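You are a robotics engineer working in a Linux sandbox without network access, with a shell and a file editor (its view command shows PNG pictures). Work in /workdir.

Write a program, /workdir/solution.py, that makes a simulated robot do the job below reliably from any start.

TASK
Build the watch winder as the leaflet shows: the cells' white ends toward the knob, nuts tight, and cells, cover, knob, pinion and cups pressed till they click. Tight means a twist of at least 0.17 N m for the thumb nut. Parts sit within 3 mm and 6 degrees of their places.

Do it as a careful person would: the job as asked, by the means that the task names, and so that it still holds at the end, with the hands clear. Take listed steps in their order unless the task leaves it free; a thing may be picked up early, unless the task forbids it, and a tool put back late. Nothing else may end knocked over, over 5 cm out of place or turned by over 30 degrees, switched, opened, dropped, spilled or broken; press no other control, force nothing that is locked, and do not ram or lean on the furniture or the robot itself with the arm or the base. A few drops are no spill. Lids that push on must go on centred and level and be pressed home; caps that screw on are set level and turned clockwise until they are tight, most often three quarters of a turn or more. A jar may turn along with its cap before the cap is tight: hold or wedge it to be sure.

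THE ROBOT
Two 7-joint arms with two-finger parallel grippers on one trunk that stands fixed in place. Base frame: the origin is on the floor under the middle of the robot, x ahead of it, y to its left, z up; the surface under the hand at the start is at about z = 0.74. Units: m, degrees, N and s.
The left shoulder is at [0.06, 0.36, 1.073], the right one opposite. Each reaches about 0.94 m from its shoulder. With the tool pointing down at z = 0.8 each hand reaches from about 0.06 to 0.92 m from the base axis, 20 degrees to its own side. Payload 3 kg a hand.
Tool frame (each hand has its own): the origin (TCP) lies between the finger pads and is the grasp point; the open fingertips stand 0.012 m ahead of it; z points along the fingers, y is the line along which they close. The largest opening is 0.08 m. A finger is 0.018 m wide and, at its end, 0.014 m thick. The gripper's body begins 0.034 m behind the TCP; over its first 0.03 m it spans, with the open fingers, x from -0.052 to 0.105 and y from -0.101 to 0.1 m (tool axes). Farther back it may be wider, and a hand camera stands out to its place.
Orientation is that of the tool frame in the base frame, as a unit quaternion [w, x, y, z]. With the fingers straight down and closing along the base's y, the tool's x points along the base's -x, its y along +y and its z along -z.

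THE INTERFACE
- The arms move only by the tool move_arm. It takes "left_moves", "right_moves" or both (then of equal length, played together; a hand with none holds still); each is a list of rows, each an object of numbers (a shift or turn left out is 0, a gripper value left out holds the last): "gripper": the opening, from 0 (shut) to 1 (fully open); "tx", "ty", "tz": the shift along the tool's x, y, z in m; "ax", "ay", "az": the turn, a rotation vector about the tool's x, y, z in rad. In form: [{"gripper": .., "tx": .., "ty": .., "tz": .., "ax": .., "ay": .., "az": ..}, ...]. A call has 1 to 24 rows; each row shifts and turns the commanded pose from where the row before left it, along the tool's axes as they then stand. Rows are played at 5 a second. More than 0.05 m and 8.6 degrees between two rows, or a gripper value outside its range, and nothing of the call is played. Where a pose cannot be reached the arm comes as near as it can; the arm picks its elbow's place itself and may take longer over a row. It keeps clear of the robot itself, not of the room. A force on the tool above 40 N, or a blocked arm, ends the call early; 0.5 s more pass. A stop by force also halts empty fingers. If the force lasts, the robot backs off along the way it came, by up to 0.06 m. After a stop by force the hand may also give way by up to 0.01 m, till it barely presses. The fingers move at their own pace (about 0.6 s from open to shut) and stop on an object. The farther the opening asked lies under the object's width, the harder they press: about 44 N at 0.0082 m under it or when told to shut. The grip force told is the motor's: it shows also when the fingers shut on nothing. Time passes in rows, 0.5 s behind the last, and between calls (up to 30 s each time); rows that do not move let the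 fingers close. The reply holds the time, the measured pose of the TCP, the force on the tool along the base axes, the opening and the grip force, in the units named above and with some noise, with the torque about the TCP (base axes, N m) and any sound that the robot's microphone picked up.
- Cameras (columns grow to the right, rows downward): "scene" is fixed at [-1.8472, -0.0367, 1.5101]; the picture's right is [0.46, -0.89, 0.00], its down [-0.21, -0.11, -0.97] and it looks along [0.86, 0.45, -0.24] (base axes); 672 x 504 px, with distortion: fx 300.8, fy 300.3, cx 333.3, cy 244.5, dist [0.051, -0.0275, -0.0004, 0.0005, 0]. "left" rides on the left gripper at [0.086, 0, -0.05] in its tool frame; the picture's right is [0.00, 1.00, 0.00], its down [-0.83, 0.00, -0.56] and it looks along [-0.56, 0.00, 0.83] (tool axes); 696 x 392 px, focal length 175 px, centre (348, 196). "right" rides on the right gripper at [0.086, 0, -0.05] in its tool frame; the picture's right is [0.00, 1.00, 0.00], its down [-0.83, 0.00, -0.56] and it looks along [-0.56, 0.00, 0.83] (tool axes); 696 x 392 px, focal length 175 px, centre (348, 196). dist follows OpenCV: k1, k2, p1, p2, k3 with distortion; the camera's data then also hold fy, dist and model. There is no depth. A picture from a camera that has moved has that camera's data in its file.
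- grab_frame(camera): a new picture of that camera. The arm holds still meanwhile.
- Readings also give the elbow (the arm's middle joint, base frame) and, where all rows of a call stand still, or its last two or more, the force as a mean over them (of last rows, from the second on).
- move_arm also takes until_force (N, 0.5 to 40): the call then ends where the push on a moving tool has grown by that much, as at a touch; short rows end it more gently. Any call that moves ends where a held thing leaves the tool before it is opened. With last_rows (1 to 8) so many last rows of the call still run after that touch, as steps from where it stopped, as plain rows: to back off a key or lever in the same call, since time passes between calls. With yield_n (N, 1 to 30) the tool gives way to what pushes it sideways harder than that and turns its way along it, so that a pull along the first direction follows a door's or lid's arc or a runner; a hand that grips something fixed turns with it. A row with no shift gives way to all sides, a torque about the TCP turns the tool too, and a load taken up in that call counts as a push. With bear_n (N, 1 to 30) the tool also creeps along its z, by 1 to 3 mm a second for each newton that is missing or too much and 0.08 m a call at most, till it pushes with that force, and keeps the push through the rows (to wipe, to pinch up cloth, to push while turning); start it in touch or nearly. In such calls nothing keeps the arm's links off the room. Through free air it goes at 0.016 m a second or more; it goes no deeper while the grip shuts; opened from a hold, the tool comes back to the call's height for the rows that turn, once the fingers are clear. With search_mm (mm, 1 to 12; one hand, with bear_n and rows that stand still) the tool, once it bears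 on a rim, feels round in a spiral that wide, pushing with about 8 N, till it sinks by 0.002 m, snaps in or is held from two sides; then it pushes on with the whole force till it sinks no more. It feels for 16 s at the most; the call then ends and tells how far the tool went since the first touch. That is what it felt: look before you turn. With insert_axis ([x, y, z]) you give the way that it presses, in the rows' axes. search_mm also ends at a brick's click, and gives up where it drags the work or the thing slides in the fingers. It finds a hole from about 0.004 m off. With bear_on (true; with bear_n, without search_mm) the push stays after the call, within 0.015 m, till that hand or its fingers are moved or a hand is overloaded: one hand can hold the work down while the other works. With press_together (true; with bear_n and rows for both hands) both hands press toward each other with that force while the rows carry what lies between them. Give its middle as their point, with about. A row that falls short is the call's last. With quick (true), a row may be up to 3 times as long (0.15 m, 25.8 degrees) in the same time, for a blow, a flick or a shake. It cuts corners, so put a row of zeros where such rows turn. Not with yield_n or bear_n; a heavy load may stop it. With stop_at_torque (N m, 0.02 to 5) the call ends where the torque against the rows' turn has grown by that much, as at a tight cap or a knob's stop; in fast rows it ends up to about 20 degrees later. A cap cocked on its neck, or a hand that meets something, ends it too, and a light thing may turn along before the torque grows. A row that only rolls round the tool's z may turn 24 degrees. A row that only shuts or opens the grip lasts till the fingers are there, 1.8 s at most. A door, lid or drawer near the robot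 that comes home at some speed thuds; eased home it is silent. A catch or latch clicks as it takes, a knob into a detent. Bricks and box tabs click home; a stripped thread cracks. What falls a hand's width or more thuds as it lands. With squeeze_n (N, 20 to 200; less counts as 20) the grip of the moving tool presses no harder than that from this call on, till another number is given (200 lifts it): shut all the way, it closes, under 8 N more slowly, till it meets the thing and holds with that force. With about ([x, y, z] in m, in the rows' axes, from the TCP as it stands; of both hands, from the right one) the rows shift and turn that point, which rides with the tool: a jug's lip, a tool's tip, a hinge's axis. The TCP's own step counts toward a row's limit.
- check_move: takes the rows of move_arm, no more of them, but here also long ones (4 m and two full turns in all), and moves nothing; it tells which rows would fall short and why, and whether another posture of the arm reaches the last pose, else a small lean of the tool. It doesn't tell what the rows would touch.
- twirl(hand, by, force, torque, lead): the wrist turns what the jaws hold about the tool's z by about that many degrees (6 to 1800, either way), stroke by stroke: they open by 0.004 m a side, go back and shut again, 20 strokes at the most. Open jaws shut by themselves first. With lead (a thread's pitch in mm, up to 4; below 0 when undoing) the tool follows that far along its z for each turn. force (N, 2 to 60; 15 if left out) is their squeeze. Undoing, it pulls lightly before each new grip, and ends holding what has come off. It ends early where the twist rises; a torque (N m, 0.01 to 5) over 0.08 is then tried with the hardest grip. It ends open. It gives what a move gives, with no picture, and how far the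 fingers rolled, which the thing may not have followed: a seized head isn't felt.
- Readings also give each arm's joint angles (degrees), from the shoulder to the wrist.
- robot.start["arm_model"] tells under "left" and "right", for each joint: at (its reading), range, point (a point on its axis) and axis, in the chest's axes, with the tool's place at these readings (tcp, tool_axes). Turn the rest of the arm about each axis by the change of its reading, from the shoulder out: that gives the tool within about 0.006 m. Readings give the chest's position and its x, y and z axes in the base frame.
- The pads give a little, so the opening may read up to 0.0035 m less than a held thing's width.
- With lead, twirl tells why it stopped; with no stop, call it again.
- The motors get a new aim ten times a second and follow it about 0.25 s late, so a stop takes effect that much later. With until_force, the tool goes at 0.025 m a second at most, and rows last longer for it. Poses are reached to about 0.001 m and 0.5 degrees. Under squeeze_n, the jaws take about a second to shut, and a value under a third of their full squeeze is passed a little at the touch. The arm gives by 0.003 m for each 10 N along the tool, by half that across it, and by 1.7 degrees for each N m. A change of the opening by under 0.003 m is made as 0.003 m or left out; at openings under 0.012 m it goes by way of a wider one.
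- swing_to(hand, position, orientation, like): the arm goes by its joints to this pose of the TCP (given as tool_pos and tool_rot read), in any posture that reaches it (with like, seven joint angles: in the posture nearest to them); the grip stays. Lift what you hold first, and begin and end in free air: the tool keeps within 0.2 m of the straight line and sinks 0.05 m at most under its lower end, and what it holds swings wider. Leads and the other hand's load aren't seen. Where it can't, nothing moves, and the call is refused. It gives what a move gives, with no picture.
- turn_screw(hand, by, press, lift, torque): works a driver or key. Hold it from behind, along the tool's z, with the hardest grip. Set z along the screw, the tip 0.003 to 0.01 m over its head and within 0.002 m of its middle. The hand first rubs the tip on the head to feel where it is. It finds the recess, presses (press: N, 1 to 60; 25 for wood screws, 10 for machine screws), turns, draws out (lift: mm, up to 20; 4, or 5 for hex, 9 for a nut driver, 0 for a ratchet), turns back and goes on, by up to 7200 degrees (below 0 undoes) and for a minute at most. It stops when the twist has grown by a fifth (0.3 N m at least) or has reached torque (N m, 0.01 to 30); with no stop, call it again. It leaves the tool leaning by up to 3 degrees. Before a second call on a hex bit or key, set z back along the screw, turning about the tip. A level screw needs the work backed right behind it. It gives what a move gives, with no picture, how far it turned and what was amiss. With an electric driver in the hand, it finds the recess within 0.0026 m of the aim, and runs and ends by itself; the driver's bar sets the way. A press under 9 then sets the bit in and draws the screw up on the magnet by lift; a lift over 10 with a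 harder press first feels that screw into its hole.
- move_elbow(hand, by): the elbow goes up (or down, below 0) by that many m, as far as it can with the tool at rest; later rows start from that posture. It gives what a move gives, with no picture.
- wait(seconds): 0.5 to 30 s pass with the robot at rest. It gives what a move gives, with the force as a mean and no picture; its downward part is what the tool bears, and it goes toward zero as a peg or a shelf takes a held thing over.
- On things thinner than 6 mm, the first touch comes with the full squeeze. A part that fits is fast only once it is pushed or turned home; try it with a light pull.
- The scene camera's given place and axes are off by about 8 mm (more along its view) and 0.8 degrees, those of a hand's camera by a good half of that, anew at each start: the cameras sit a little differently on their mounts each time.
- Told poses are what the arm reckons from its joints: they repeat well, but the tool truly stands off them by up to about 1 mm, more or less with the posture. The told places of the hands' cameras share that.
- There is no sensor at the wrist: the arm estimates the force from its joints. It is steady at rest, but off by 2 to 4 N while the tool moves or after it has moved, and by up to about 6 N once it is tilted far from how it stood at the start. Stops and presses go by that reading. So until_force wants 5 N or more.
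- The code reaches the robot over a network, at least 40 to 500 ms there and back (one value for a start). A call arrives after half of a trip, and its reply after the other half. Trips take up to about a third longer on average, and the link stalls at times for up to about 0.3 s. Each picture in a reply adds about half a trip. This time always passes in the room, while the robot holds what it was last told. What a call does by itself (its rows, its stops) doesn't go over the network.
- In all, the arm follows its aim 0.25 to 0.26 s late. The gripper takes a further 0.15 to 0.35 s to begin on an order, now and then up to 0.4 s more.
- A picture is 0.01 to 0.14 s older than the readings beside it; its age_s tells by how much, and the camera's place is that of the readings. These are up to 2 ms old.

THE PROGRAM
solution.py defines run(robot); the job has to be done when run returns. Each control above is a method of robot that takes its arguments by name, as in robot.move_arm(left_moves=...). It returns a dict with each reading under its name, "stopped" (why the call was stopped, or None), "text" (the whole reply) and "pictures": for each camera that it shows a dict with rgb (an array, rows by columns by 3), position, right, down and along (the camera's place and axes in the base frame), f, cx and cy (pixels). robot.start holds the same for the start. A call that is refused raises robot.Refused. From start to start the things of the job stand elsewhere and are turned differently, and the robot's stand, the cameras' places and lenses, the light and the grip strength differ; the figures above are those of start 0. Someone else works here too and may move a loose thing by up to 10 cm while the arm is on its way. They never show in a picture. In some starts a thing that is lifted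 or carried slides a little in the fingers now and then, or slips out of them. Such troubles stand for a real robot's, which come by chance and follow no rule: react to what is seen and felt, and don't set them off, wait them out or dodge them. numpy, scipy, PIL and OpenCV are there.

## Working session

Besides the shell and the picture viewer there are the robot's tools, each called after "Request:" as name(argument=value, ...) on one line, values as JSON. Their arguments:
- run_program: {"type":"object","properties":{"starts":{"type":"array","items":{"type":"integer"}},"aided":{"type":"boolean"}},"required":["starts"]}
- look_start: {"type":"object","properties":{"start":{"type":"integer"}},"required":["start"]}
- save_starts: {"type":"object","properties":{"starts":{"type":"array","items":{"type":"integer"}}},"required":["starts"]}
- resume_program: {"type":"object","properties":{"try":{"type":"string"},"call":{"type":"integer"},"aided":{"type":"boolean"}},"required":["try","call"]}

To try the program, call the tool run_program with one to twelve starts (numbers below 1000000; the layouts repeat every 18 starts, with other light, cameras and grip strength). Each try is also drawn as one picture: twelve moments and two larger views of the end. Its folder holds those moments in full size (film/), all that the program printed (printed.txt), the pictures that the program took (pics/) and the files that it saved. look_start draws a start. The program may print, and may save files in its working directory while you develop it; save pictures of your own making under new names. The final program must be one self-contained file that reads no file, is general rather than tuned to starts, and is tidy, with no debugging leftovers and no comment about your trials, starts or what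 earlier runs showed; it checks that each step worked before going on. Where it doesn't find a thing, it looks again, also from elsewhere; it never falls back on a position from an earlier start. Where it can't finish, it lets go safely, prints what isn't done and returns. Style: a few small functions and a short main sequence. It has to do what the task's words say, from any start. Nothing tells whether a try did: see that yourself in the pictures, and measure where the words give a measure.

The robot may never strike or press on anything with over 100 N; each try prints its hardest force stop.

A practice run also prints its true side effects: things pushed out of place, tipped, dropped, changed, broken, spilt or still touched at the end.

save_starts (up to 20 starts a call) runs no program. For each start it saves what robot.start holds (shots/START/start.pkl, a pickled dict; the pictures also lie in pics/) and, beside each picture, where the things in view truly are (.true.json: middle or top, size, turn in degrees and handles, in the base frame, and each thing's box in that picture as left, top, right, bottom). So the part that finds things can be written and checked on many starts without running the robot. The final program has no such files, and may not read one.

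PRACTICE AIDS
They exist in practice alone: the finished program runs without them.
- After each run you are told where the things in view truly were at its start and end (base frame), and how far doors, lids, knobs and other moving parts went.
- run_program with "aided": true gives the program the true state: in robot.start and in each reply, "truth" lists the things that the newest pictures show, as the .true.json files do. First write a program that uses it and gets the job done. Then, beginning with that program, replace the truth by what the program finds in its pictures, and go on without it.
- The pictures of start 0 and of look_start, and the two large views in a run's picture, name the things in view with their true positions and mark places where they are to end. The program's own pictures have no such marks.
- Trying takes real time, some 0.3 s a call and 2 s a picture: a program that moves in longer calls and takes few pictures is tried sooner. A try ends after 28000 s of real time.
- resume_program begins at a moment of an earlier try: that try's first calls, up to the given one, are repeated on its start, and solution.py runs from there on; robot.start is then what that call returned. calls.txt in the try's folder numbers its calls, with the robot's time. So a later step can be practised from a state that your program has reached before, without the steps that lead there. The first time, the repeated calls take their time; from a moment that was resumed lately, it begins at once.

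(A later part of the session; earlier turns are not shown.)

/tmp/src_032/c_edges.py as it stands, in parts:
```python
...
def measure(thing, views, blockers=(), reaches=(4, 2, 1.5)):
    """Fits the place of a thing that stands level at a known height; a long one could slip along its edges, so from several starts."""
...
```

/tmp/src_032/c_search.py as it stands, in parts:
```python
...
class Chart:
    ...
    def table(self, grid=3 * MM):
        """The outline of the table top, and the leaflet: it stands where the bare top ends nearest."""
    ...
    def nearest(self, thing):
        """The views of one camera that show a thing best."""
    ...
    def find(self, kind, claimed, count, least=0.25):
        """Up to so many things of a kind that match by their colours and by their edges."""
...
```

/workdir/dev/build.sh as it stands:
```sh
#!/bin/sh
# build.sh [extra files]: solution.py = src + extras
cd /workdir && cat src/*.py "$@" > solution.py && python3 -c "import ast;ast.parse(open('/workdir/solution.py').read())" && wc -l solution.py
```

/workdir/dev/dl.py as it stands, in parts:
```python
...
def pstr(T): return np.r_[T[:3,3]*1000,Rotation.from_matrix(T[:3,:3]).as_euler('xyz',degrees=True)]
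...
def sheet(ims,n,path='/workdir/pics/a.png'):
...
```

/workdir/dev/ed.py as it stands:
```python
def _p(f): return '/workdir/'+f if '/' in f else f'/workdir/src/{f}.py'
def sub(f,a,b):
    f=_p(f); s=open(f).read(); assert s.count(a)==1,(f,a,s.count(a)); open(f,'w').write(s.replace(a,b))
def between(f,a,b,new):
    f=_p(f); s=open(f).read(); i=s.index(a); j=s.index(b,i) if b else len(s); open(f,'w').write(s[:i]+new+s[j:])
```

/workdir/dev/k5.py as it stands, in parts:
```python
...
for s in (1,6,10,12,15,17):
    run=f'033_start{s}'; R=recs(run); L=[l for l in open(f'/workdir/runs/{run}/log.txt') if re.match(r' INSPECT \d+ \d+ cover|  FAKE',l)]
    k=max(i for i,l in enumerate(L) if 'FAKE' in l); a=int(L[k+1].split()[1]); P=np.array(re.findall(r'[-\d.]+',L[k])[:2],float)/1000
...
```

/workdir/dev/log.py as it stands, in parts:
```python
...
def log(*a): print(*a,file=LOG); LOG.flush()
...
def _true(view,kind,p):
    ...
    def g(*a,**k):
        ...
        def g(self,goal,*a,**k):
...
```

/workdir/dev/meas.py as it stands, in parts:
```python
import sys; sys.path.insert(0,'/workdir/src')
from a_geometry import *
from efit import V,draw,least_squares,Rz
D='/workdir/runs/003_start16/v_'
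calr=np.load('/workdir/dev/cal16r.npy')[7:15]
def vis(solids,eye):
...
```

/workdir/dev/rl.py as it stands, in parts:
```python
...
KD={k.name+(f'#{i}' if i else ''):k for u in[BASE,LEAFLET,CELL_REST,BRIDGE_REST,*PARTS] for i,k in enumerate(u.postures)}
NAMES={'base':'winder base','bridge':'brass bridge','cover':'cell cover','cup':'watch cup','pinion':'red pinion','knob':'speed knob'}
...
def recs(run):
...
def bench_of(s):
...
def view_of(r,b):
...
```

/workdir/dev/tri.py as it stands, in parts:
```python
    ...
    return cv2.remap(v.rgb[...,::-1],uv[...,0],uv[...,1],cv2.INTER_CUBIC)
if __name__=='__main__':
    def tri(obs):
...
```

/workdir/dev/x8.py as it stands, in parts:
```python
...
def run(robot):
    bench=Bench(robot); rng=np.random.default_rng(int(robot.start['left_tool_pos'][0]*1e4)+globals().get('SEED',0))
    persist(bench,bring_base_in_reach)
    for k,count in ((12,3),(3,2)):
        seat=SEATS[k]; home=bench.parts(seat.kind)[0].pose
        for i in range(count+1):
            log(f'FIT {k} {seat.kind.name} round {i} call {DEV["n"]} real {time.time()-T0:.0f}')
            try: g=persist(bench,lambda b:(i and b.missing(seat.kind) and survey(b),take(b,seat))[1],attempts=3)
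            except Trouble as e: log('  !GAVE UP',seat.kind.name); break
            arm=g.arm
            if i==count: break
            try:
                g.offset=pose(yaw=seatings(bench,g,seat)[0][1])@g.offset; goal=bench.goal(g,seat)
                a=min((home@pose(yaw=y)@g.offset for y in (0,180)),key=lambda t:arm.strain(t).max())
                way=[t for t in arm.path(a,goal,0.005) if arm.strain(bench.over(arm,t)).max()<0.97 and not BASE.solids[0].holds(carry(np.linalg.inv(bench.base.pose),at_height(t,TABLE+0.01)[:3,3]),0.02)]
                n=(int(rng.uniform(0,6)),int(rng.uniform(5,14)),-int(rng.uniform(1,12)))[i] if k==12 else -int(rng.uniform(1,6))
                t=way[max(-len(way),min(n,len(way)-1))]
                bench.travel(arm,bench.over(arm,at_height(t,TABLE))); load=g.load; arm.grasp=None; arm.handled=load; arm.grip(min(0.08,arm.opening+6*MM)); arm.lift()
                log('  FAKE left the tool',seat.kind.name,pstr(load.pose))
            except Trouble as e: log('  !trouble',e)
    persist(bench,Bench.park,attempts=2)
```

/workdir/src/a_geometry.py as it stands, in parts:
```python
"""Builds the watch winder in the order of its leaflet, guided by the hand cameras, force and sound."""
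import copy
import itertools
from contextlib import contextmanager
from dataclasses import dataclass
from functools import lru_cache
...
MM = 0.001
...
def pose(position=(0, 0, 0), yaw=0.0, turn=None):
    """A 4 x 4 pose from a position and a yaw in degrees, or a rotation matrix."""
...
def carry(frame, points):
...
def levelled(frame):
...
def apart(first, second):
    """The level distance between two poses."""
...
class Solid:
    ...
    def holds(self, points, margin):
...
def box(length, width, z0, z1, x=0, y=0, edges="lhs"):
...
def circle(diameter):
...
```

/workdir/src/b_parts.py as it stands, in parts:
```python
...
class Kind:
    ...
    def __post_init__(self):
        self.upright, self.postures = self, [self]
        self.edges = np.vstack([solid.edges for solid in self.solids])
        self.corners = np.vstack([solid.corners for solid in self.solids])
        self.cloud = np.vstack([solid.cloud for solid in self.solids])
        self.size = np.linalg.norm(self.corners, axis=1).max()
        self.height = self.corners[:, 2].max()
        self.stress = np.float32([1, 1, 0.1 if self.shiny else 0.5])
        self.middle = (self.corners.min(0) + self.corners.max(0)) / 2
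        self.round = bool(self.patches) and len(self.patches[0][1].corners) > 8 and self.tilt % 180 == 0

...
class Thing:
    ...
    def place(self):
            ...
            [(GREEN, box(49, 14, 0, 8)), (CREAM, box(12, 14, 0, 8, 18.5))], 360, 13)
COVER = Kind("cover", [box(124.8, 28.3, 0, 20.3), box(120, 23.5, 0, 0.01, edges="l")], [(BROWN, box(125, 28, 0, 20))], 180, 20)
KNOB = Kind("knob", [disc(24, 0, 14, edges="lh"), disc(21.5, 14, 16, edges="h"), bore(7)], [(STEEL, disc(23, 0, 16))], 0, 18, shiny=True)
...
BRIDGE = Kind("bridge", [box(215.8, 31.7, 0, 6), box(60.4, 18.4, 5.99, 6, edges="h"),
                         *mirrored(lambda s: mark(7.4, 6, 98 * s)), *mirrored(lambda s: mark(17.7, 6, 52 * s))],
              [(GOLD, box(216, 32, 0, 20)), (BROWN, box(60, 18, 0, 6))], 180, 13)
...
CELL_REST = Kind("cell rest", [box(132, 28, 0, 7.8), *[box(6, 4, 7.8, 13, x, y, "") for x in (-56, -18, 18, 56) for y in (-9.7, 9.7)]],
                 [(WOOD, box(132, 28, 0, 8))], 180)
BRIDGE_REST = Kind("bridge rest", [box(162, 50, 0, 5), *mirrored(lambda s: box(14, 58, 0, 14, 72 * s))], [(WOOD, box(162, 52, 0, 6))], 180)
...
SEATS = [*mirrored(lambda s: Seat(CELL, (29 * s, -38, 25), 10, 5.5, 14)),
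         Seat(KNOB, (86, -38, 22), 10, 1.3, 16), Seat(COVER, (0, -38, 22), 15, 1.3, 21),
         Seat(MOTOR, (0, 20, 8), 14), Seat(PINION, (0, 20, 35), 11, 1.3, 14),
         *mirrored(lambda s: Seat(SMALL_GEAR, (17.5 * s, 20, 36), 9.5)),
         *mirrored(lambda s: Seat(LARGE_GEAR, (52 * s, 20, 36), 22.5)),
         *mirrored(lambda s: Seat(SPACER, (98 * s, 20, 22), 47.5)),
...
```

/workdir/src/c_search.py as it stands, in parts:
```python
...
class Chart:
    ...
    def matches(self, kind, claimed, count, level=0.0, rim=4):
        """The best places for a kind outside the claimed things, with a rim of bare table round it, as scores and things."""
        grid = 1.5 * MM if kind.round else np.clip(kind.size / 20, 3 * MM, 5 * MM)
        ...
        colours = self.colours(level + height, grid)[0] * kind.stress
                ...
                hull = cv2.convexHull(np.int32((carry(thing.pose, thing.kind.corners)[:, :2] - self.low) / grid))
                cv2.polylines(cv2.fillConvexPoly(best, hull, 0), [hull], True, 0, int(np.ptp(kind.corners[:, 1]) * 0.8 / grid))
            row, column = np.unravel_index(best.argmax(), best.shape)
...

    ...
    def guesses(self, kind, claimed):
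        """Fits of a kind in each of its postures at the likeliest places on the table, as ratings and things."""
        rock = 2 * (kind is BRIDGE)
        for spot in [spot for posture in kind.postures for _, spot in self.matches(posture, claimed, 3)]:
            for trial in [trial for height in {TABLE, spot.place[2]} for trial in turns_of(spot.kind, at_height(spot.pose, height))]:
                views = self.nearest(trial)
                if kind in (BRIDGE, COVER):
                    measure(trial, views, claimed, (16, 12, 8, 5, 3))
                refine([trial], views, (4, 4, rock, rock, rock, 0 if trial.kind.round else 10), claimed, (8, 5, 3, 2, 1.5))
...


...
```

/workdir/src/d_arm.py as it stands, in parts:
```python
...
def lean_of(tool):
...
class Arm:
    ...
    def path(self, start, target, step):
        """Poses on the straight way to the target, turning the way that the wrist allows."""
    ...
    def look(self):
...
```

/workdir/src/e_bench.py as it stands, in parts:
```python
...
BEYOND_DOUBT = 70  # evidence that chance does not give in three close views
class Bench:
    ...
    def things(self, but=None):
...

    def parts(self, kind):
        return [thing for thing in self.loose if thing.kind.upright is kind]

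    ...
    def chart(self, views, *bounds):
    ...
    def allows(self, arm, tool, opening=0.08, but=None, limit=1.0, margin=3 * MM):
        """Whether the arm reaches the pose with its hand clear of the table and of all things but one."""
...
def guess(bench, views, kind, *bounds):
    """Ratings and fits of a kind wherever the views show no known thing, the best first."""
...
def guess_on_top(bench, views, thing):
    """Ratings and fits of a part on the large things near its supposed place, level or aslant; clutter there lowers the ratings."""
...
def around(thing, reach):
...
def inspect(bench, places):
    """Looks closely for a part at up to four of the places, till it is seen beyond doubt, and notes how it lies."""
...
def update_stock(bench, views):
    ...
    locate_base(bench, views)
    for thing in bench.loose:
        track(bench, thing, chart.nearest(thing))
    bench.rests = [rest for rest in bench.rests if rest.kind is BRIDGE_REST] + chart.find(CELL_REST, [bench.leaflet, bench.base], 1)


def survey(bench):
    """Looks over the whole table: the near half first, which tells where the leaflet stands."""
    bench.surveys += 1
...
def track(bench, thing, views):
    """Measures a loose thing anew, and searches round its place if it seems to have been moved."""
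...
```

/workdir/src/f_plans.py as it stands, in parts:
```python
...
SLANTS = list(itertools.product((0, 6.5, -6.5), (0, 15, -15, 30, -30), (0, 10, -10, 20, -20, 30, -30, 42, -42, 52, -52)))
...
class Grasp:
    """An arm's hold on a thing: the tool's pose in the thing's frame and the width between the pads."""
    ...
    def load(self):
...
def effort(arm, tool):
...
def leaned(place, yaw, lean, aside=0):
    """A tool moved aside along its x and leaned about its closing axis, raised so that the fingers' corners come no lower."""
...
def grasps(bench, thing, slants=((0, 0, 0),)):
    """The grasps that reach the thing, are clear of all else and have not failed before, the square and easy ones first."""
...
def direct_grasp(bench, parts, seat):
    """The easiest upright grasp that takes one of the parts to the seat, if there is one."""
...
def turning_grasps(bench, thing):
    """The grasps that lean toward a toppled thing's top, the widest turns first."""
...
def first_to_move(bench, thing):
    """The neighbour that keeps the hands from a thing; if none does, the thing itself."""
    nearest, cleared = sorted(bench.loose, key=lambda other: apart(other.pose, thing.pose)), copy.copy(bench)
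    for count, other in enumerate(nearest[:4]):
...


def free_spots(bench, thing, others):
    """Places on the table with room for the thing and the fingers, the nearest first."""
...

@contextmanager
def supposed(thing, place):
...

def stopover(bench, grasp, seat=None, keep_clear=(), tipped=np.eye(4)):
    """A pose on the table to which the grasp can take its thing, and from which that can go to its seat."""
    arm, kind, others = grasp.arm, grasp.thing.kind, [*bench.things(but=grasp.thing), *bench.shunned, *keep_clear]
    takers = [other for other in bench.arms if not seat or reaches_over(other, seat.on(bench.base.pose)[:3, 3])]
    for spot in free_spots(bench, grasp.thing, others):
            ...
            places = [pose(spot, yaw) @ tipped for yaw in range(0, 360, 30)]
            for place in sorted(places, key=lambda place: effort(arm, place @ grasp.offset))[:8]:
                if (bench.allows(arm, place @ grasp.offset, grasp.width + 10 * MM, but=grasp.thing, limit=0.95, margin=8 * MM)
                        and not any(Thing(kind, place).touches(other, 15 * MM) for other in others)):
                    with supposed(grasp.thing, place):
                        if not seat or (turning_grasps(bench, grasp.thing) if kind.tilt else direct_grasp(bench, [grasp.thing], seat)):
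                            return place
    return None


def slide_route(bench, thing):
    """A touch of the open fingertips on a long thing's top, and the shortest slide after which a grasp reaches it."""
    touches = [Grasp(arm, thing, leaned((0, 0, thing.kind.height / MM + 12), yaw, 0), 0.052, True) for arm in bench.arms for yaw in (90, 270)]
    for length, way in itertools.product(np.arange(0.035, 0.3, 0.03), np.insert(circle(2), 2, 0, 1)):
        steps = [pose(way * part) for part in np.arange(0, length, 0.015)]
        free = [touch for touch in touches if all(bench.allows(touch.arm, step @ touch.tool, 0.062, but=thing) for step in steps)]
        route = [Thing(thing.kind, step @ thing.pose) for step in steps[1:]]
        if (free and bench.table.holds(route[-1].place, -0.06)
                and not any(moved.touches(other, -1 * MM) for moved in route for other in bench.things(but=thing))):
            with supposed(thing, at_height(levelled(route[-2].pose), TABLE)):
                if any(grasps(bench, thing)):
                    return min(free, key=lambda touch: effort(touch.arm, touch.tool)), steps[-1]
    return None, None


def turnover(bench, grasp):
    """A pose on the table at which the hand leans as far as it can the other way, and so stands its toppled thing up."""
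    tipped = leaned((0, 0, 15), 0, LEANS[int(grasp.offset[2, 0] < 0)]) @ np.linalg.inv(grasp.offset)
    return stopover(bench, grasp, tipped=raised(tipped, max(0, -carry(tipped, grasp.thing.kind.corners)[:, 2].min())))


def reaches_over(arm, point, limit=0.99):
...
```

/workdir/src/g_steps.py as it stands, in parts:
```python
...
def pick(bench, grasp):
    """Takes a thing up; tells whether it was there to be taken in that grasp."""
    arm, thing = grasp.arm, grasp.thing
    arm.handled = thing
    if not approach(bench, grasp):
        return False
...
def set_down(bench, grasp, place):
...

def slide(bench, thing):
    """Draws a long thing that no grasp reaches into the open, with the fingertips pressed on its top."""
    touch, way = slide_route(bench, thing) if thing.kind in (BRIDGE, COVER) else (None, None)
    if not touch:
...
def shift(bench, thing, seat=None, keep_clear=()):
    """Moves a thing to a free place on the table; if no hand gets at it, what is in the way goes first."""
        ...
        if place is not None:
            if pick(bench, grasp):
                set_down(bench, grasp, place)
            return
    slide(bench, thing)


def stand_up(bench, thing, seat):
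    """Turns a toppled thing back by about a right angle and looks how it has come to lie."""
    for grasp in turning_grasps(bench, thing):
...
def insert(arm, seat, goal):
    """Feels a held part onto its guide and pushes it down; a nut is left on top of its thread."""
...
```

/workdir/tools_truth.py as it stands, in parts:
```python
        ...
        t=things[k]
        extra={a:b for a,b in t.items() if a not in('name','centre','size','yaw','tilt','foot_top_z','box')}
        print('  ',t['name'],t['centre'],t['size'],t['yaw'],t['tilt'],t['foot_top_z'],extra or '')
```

View /workdir/pics/a.png

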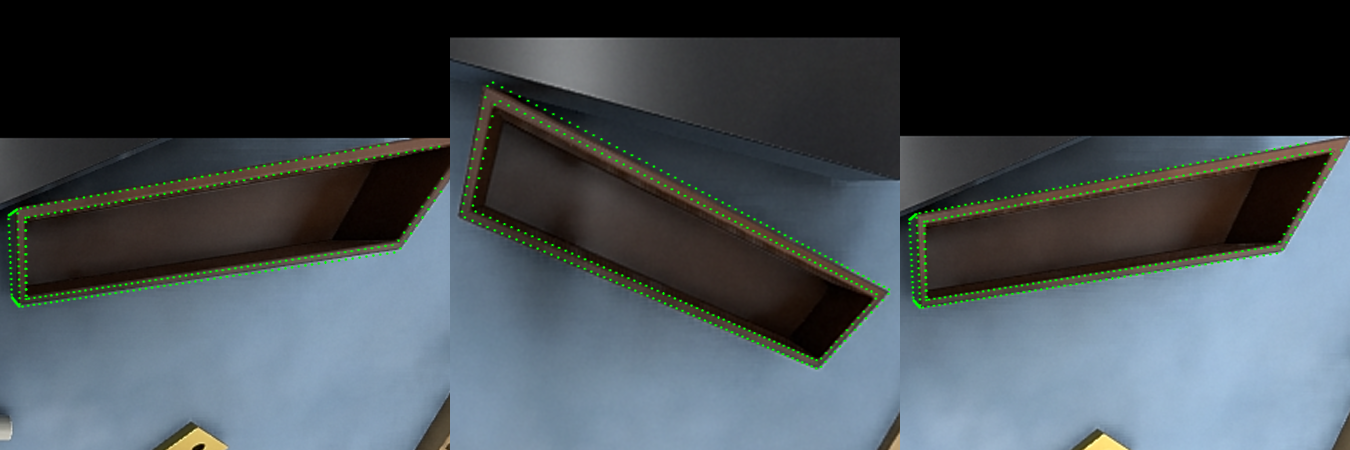

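```bash
cd /workdir/dev; cat > /tmp/e4.py <<'E'
import sys; sys.path.insert(0,'/workdir/dev')
from ed import *
sub('b_parts','box(120, 23.5, 0, 0.01','box(119, 22.5, 0, 0.01')
between('f_plans','def slide_route','def turnover','''def slide_route(bench, thing):
    """A touch of the open fingertips on a long thing's top, and the straight slide that wins it the most room."""
    kind, others, best = thing.kind, bench.things(but=thing), (-1, None, None)
    room = cKDTree(np.vstack([carry(other.pose, other.kind.cloud)[:, :2] for other in others]))
    touches = [Grasp(arm, thing, leaned((0, 0, kind.height / MM + 12), yaw + kind.tilt / 2, lean), 0.052, level=True)
               for lean in (0, 20, -20, 35, -35) for arm in bench.arms for yaw in (90, 270)]
    for way in np.insert(circle(2), 2, 0, 1) @ levelled(thing.pose)[:3, :3].T:
        free = touches
        for length in np.arange(0, 0.25, 0.015):
            step = pose(way * length)
            moved = Thing(kind, step @ thing.pose)
            free = [touch for touch in free if bench.allows(touch.arm, step @ touch.tool, 0.062, but=thing)]
            if not (free and bench.table.holds(moved.place + (0, 0, 0.01), -0.05)) or length and any(moved.touches(other, -1.5 * MM) for other in others):
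                break
            rating = min(room.query(moved.place[:2])[0], 0.11) - 0.1 * length
            if length > 0.02 and rating > best[0]:
                best = rating, free[0], step
    return best[1:]


''')
between('f_plans','@contextmanager','def stopover','')
sub('a_geometry','from contextlib import contextmanager\n','')
sub('a_geometry','import copy\n','')
sub('a_geometry','from dataclasses','from copy import copy\nfrom dataclasses')
sub('e_bench','''    def parts(self''','''    def without(self, *things):
        """The bench as it would be with these loose things gone."""
        cleared = copy(self)
        cleared.loose = [thing for thing in self.loose if thing not in things]
        return cleared

    def parts(self''')
between('f_plans','    nearest, cleared = sorted','def free_spots','''    nearest = sorted(bench.loose, key=lambda other: apart(other.pose, thing.pose))[:4]
    return next((other for k, other in enumerate(nearest) if any(grasps(bench.without(*nearest[:k + 1]), thing, SLANTS))), thing)


''')
between('f_plans','''            for place in sorted(places''','def slide_route','''            for place in sorted(places, key=lambda place: effort(arm, place @ grasp.offset))[:8]:
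                moved = Thing(kind, place)
                if (cleared.allows(arm, place @ grasp.offset, grasp.width + 10 * MM, limit=0.95, margin=8 * MM)
                        and not any(moved.touches(other, 15 * MM) for other in others)
                        and (not seat or (turning_grasps(cleared, moved) if kind.tilt else direct_grasp(cleared, [moved], seat)))):
                    return place
    return None


''')
sub('f_plans','''    arm, kind, others = grasp.arm, grasp.thing.kind, [*bench.things(but=grasp.thing), *bench.shunned, *keep_clear]
''','''    arm, kind, cleared = grasp.arm, grasp.thing.kind, bench.without(grasp.thing)
    others = [*cleared.things(), *bench.shunned, *keep_clear]
''')
sub('g_steps','''if thing.kind in (BRIDGE, COVER) else (None, None)''','''if thing.kind.long else (None, None)''')
sub('b_parts','''        self.round = bool''','''        self.long = np.ptp(self.corners[:, :2]) > 0.1
        self.round = bool''')
sub('e_bench','''    for thing in bench.loose:
        track(bench, thing, chart.nearest(thing))
    bench.rests = [rest for rest in bench.rests if rest.kind is BRIDGE_REST] + chart.find(CELL_REST, [bench.leaflet, bench.base], 1)
''','''    bench.rests = [rest for rest in bench.rests if rest.kind is BRIDGE_REST]
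    for thing in bench.loose + bench.rests:
        track(bench, thing, chart.nearest(thing))
    bench.rests += chart.find(CELL_REST, [bench.leaflet, bench.base], 1)
''')
sub('c_search','''        rock = 2 * (kind is BRIDGE)
''','''        rock = 2 * kind.long
''')
sub('c_search','''                if kind in (BRIDGE, COVER):
''','''                if trial.kind.long:
''')
E
python3 /tmp/e4.py; export OMP_NUM_THREADS=1 OPENBLAS_NUM_THREADS=1; cat > k7.py <<'E'
from rl import *
import re
# recognition of the dropped long parts: first three views of each inspection
kind=KD[sys.argv[2]]
for f in sorted(glob.glob(f'/workdir/runs/{sys.argv[1]}/log.txt'))[int(sys.argv[3])::2]:
    run=f.split('/')[-2]; R=recs(run); seen=set()
    for l in open(f):
        m=re.match(rf' INSPECT (\d+) (\d+) {kind.name}\S* \[\s*([-\d.]+)\s+([-\d.]+)',l)
        if not m: continue
        a,z=int(m[1]),int(m[2]); ns=[n for n in sorted(R) if a<n<=z][:3]; b=bench_of(R[ns[0]]['state']); V=[view_of(R[n],b) for n in ns]
        b.loose=[t for t in b.loose if t.kind.upright is not kind]
        T=[t for v in V for t in v.truth if t['name']==NAMES[kind.name]]
        if not T or tuple(T[0]['centre']) in seen: continue
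        T=T[0]; seen.add(tuple(T['centre'])); th=Thing(kind,pose((float(m[3])/1000,float(m[4])/1000,0.8))); t0=time.time()
        fits=guess(b,V,kind,*around(th,0.045))
        if max([0]+[f[0] for f in fits])<BEYOND_DOUBT: fits+=guess_on_top(b,V,th)
        fits.sort(key=lambda f:-f[0]); best={}
        for r,t in fits: best.setdefault(kind.postures.index(t.kind),round(r))
        t=fits[0][1] if fits else None
        print(run,a,'true tilt',T['tilt'],'h',round((T['foot_top_z'][1]-0.74)*1000),best,t and (carry(t.pose,t.kind.middle)-T['centre'])*1000,t and pstr(t.pose)[2:5].round(0),round(time.time()-t0),'s',flush=True)
E
(python3 k7.py '033_*' cover 0 > /tmp/o0 2>&1 &  python3 k7.py '033_*' cover 1 > /tmp/o1 2>&1; wait); cat /tmp/o0 /tmp/o1
```

```text
033_start0 368 true tilt 180 h 21 {2: 590, 0: 329, 4: 111, 3: 53, 1: -78} [-0.19 -0.35  0.62] [740.  -0.  -0.] 13 s
033_start0 437 true tilt 173 h 36 {1: -43, 3: -85, 4: -142, 2: -198} [-16.26  16.53  45.7 ] [741.  -1.  -1.] 21 s
033_start0 474 true tilt 180 h 21 {2: 643, 3: 203, 4: 199, 0: 115, 1: -38} [ 0.35 -0.56  1.61] [741.  -0.   1.] 15 s
033_start0 506 true tilt 180 h 21 {2: 737, 0: 347, 3: 226, 4: 116, 1: -1} [-0.37 -0.02  0.68] [741.   0.  -0.] 15 s
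033_start10 314 true tilt 165 h 28 {0: 173, 4: 62, 1: 5, 3: -11, 2: -24} [ 2.05 -0.1  -0.76] [743.   0.   0.] 12 s
033_start15 384 true tilt 90 h 28 {1: -85} [-83.03  -3.46  48.35] [740.  -0.   1.] 31 s
033_start2 389 true tilt 0 h 21 {0: 247, 3: 73, 2: 63, 4: 25, 1: -79} [ 0.08 -0.6   0.87] [741.   0.   0.] 13 s
033_start2 493 true tilt 180 h 21 {2: 389, 4: 282, 0: 217, 3: 166, 1: -90} [ 0.27 -0.02  1.71] [742.  -0.  -0.] 12 s
033_start5 402 true tilt 13 h 27 {0: 368, 1: -63, 3: -189, 4: -242, 2: -369} [ 0.13 -0.43  0.69] [744.  13.   0.] 14 s
033_start5 494 true tilt 0 h 21 {0: 396, 4: 89, 2: -72, 1: -112, 3: -165} [-0.14 -0.12  0.79] [741.  -0.   0.] 14 s
033_start8 301 true tilt 4 h 28 {0: 313, 3: 141, 2: 110, 1: -59, 4: -59} [0.5  0.72 0.58] [744.   3.   3.] 13 s
033_start8 359 true tilt 4 h 28 {0: 334, 2: 132, 3: -21, 1: -29} [ 0.57 -0.07  0.54] [744.   2.   3.] 13 s
033_start8 444 true tilt 7 h 29 {0: 323, 3: -41, 4: -59, 1: -86, 2: -115} [-0.02 -0.06 -0.09] [745.   5.   3.] 13 s
033_start8 495 true tilt 0 h 21 {0: 286, 2: 77, 4: 53, 3: -34, 1: -88} [ 0.43 -0.13  0.78] [741.   2.   0.] 13 s
033_start1 308 true tilt 14 h 50 {0: 242, 2: 65, 3: 44, 1: -98, 4: -126} [1.   0.88 0.78] [756.  -4.  13.] 29 s
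033_start1 396 true tilt 88 h 56 {4: 16, 1: -68, 0: -76, 3: -177, 2: -294} [  1.72 -25.51   5.95] [760.  12.  -3.] 29 s
033_start1 486 true tilt 90 h 57 {1: -68, 0: -152, 2: -163, 4: -165, 3: -214} [-40.41 -22.31  34.89] [741.  -2.  -5.] 37 s
033_start12 321 true tilt 90 h 51 {4: 105, 1: -77, 2: -108, 0: -130, 3: -178} [-2.29 -2.4   8.5 ] [763.  -8.  31.] 30 s
033_start3 489 true tilt 180 h 21 {1: -61, 0: -176, 4: -232, 2: -421} [-45.17 227.6   52.16] [740.  -1.   0.] 13 s
033_start6 311 true tilt 167 h 48 {2: 702, 0: 318, 1: 7, 4: -68, 3: -194} [ 0.02 -0.35  0.54] [755. -12.   5.] 21 s
033_start6 404 true tilt 90 h 28 {3: 443, 4: 270, 0: 5, 1: -72, 2: -148} [ 0.11  0.   -0.16] [740.   0.   1.] 13 s
033_start9 398 true tilt 180 h 21 {2: 613, 0: 246, 3: 228, 4: 161, 1: -10} [-0.12 -0.48  0.96] [741.   0.  -1.] 13 s
033_start9 458 true tilt 180 h 21 {0: 240, 1: -77, 4: -198, 3: -294} [-0.22 -0.21  0.9 ] [741.  -1.   0.] 14 s
```

```bash
cd /workdir/dev; python3 - <<'E'
from ed import *
sub('c_search','int(np.ptp(kind.corners[:, 1]) * 0.8 / grid)','int(np.ptp(kind.corners[:, :2], 0).min() * 0.8 / grid)')
E
export OMP_NUM_THREADS=1 OPENBLAS_NUM_THREADS=1;(python3 k7.py '033_*' cover 0 > /tmp/o0 2>&1 &  python3 k7.py '033_*' cover 1 > /tmp/o1 2>&1; wait); cat /tmp/o0 /tmp/o1 | grep -E "t0 437|t10 |t15 |t1 396|t1 486|t12 |t3 |t9 458"
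cat > k3.py <<'E'
from rl import *
import re
def plan(b,things,extra=(),g=0.003):
    im=np.full((int(0.62/g),int(1.0/g),3),60,np.uint8); f=lambda p:np.int32(np.c_[0.45-p[:,1],0.9-p[:,0]]/g)
    cv2.polylines(im,[f(b.table.corners[:4])],True,(255,0,0))
    for t in [*things,*extra]: cv2.polylines(im,[cv2.convexHull(f(carry(t.pose,t.kind.corners)))],True,(0,255,255) if t in extra else (0,255,0))
    return im
if __name__=='__main__':
  ims=[]
  for s in (0,1,2,5,6,8,9,10,12,15,3):
    run=f'033_start{s}'; R=recs(run)
    a,z=[map(int,l.split()[1:3]) for l in open(f'/workdir/runs/{run}/log.txt') if re.match(r' INSPECT \d+ \d+ bridge',l)][-1]
    if s==3: a=397
    b=bench_of(R[max(n for n in R if n<=a)]['state']); V=[view_of(R[n],b) for n in sorted(R) if a-36<n<=a and R[n]['tool'][2,3]>0.92]
    rest=[r for r in b.rests if r.kind is BRIDGE_REST][0]; p0=rest.pose; update_stock(b,V); ag=measure(Thing(rest.kind,rest.pose),b.chart(V).nearest(rest),b.things(rest))
    for n in sorted(R)[::-1]:
        b2=bench_of(R[n]['state'])
        if b2.parts(BRIDGE): break
    br=b2.parts(BRIDGE)[0]; b.done=SEATS[:12]; b.loose=[br]+[t for t in b.loose if t.kind.upright in [x.kind for x in SEATS[13:]]]
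    t=time.time(); out=[]; ex=[Thing(BRIDGE,br.pose)]
    for k in range(4):
        f=first_to_move(b,br)
        if any(grasps(b,f,SLANTS)): out.append('grasp '+f.kind.name); break
        h,p=slide_route(b,br)
        if not h: out.append(None); break
        out.append((h.arm.name,round(np.linalg.norm(lean_of(h.tool))),pstr(p)[:2].round())); br.pose=p@br.pose; ex.append(Thing(BRIDGE,br.pose))
    print(s,len(V),'rest moved',pstr(np.linalg.inv(p0)@rest.pose)[[0,1,5]].round(1),round(ag,2),out,round(time.time()-t,1))
    ims.append(plan(b,b.things(),ex)); cv2.putText(ims[-1],str(s),(4,14),0,0.5,(255,255,255))
  sheet(ims,4)
E
python3 k3.py
```

```text
033_start0 437 true tilt 173 h 36 {2: 433, 1: -43, 3: -212, 4: -302} [-0.16 -0.28  0.09] [748.   6.   2.] 15 s
033_start10 314 true tilt 165 h 28 {0: 173, 2: 123, 4: 86, 1: 5, 3: -6} [ 2.05 -0.1  -0.76] [743.   0.   0.] 13 s
033_start15 384 true tilt 90 h 28 {3: 248, 4: 233, 1: -85} [-0.01  0.53  0.75] [741.  -1.   1.] 16 s
033_start1 396 true tilt 88 h 56 {3: 230, 4: -27, 1: -68, 0: -76, 2: -203} [0.58 0.52 0.48] [755. -13.   2.] 32 s
033_start1 486 true tilt 90 h 57 {3: 222, 1: -68, 0: -152, 2: -163, 4: -166} [0.15 0.88 0.7 ] [755. -14.   1.] 39 s
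033_start12 321 true tilt 90 h 51 {4: 123, 3: -71, 1: -77, 0: -130} [-3.33 -1.39  8.44] [762.  -9.  31.] 30 s
033_start3 489 true tilt 180 h 21 {1: -61, 3: -148, 0: -176, 4: -232, 2: -345} [-45.17 227.6   52.16] [740.  -1.   0.] 14 s
033_start9 458 true tilt 180 h 21 {2: 592, 0: 240, 3: 177, 4: 60, 1: -77} [-0.44 -0.25  1.03] [741.  -0.  -0.] 14 s
0 16 rest moved [ 1.9 -0.1  0.1] 0.46 [('left', 20, array([ 1., 30.])), 'grasp bridge'] 3.0
1 16 rest moved [ 5.5  8.7 -4.5] 0.47 [('left', 0, array([ 36., 237.])), 'grasp bridge'] 2.9
2 16 rest moved [-4.  26.1  4.3] 0.47 [('left', 0, array([ -4., -30.])), ('left', 0, array([  17., -119.])), 'grasp bridge'] 5.9
5 16 rest moved [-0.2 -0.1  1.7] 0.42 [('left', 0, array([  5., -30.])), ('left', 0, array([  5., -30.])), ('left', 0, array([ -6., -60.])), ('right', 0, array([ 37., -82.]))] 12.8
6 16 rest moved [-0.3  2.2  0. ] 0.53 [('left', 0, array([-9., 29.])), ('left', 0, array([  1., -30.])), ('left', 0, array([-1., 30.])), ('left', 0, array([  1., -30.]))] 15.3
8 14 rest moved [ 0.3 -2.5  0.3] 0.64 [('left', 0, array([ 11., 150.])), 'grasp bridge'] 2.7
9 13 rest moved [ 1.1 28.8 -5.3] 0.53 [('left', 0, array([163., 155.])), 'grasp bridge'] 3.7
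10 13 rest moved [-5.4 38.7 12.2] 0.48 ['grasp bridge'] 0.0
12 16 rest moved [ 0. -0. -0.] 0.07 [('left', 0, array([ 22., -20.])), ('left', 0, array([  2., -30.])), ('left', 0, array([-2., 30.])), ('left', 0, array([  2., -30.]))] 12.7
15 16 rest moved [  3.9  33.  -29. ] 0.55 ['grasp bridge'] 0.2
3 13 rest moved [ 58.3 -17.5   0.2] 0.57 ['grasp bridge'] 0.0
```

View /workdir/pics/a.png

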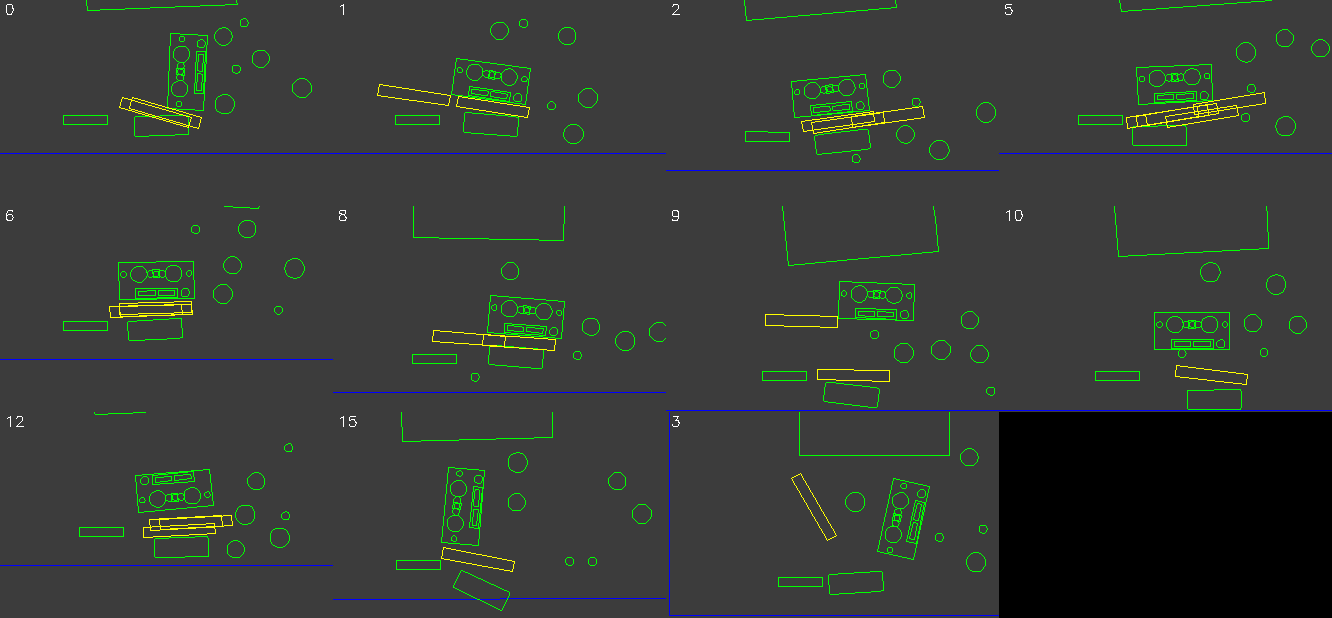

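```bash
cd /workdir/dev; python3 - <<'E'
from ed import *
sub('f_plans','0.11) - 0.1 * length','0.11) - 0.02 * length')
sub('f_plans','np.arange(0, 0.25, 0.015)','np.arange(0, 0.3, 0.015)')
sub('g_steps','''def slide(bench''','''def relocate(bench, grasp, place):
    """Takes a thing up and sets it down elsewhere; one that lay awry is then looked at closely."""
    awry = grasp.thing.kind.tilt or grasp.thing.perched
    if pick(bench, grasp):
        set_down(bench, grasp, place)
        if awry:
            inspect(bench, [grasp.thing])


def slide(bench''')
sub('g_steps','''            if pick(bench, grasp):
                set_down(bench, grasp, place)
            return
''','''            return relocate(bench, grasp, place)
''')
sub('g_steps','''            if pick(bench, grasp):
                set_down(bench, grasp, place)
                inspect(bench, [thing])
            return
    shift(''','''            return relocate(bench, grasp, place)
    return shift(''')
sub('g_steps','''
    slide(bench, thing)
''','''
    return slide(bench, thing)
''')
sub('g_steps','''by about a right angle and looks how it has come to lie.''','''by about a right angle.''')
sub('g_steps','''    arm.handled = thing
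''','''    for other in bench.arms:
        other.handled = thing if other is arm else None
''')
sub('dev/x8.py','((12,3),(3,2))','((3,3),(12,1))')
sub('dev/x8.py','(int(rng.uniform(0,6)),int(rng.uniform(5,14)),-int(rng.uniform(1,12)))[i] if k==12 else -int(rng.uniform(1,6))','int(rng.uniform(8,16)) if k==12 else -int(rng.uniform(2,10))')
sub('dev/x8.py',"            arm=g.arm\n","            arm=g.arm; v=arm.look(); log('  TAKEN',_true(v,seat.kind,g.load.pose))\n")
E
export OMP_NUM_THREADS=1 OPENBLAS_NUM_THREADS=1; python3 k3.py | cut -c1-200; echo "SEED=5" > /tmp/seed.py; ./build.sh /tmp/seed.py dev/log.py dev/x8.py
```

```text
0 16 rest moved [ 1.9 -0.1  0.1] 0.46 [('left', 20, array([ 1., 60.])), 'grasp bridge'] 3.2
1 16 rest moved [ 5.5  8.7 -4.5] 0.47 [('left', 0, array([ 42., 282.])), 'grasp bridge'] 2.5
2 16 rest moved [-4.  26.1  4.3] 0.47 [('left', 0, array([ -4., -30.])), ('right', 0, array([  38., -267.])), 'grasp bridge'] 5.1
5 16 rest moved [-0.2 -0.1  1.7] 0.42 [('right', 0, array([  31., -192.])), 'grasp bridge'] 3.2
6 16 rest moved [-0.3  2.2  0. ] 0.53 [('left', 0, array([ -4., 135.])), 'grasp bridge'] 3.8
8 14 rest moved [ 0.3 -2.5  0.3] 0.64 [('left', 0, array([ 11., 150.])), 'grasp bridge'] 2.9
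9 13 rest moved [ 1.1 28.8 -5.3] 0.53 [('left', 0, array([163., 155.])), 'grasp bridge'] 3.8
10 13 rest moved [-5.4 38.7 12.2] 0.48 ['grasp bridge'] 0.0
12 16 rest moved [ 0. -0. -0.] 0.07 [('left', 0, array([ 22., -20.])), ('left', 0, array([  2., -30.])), ('left', 0, array([-2., 30.])), ('left', 0, array([  2., -30.]))] 12.6
15 16 rest moved [  3.9  33.  -29. ] 0.55 ['grasp bridge'] 0.2
3 13 rest moved [ 58.3 -17.5   0.2] 0.57 ['grasp bridge'] 0.0
1631 solution.py
```

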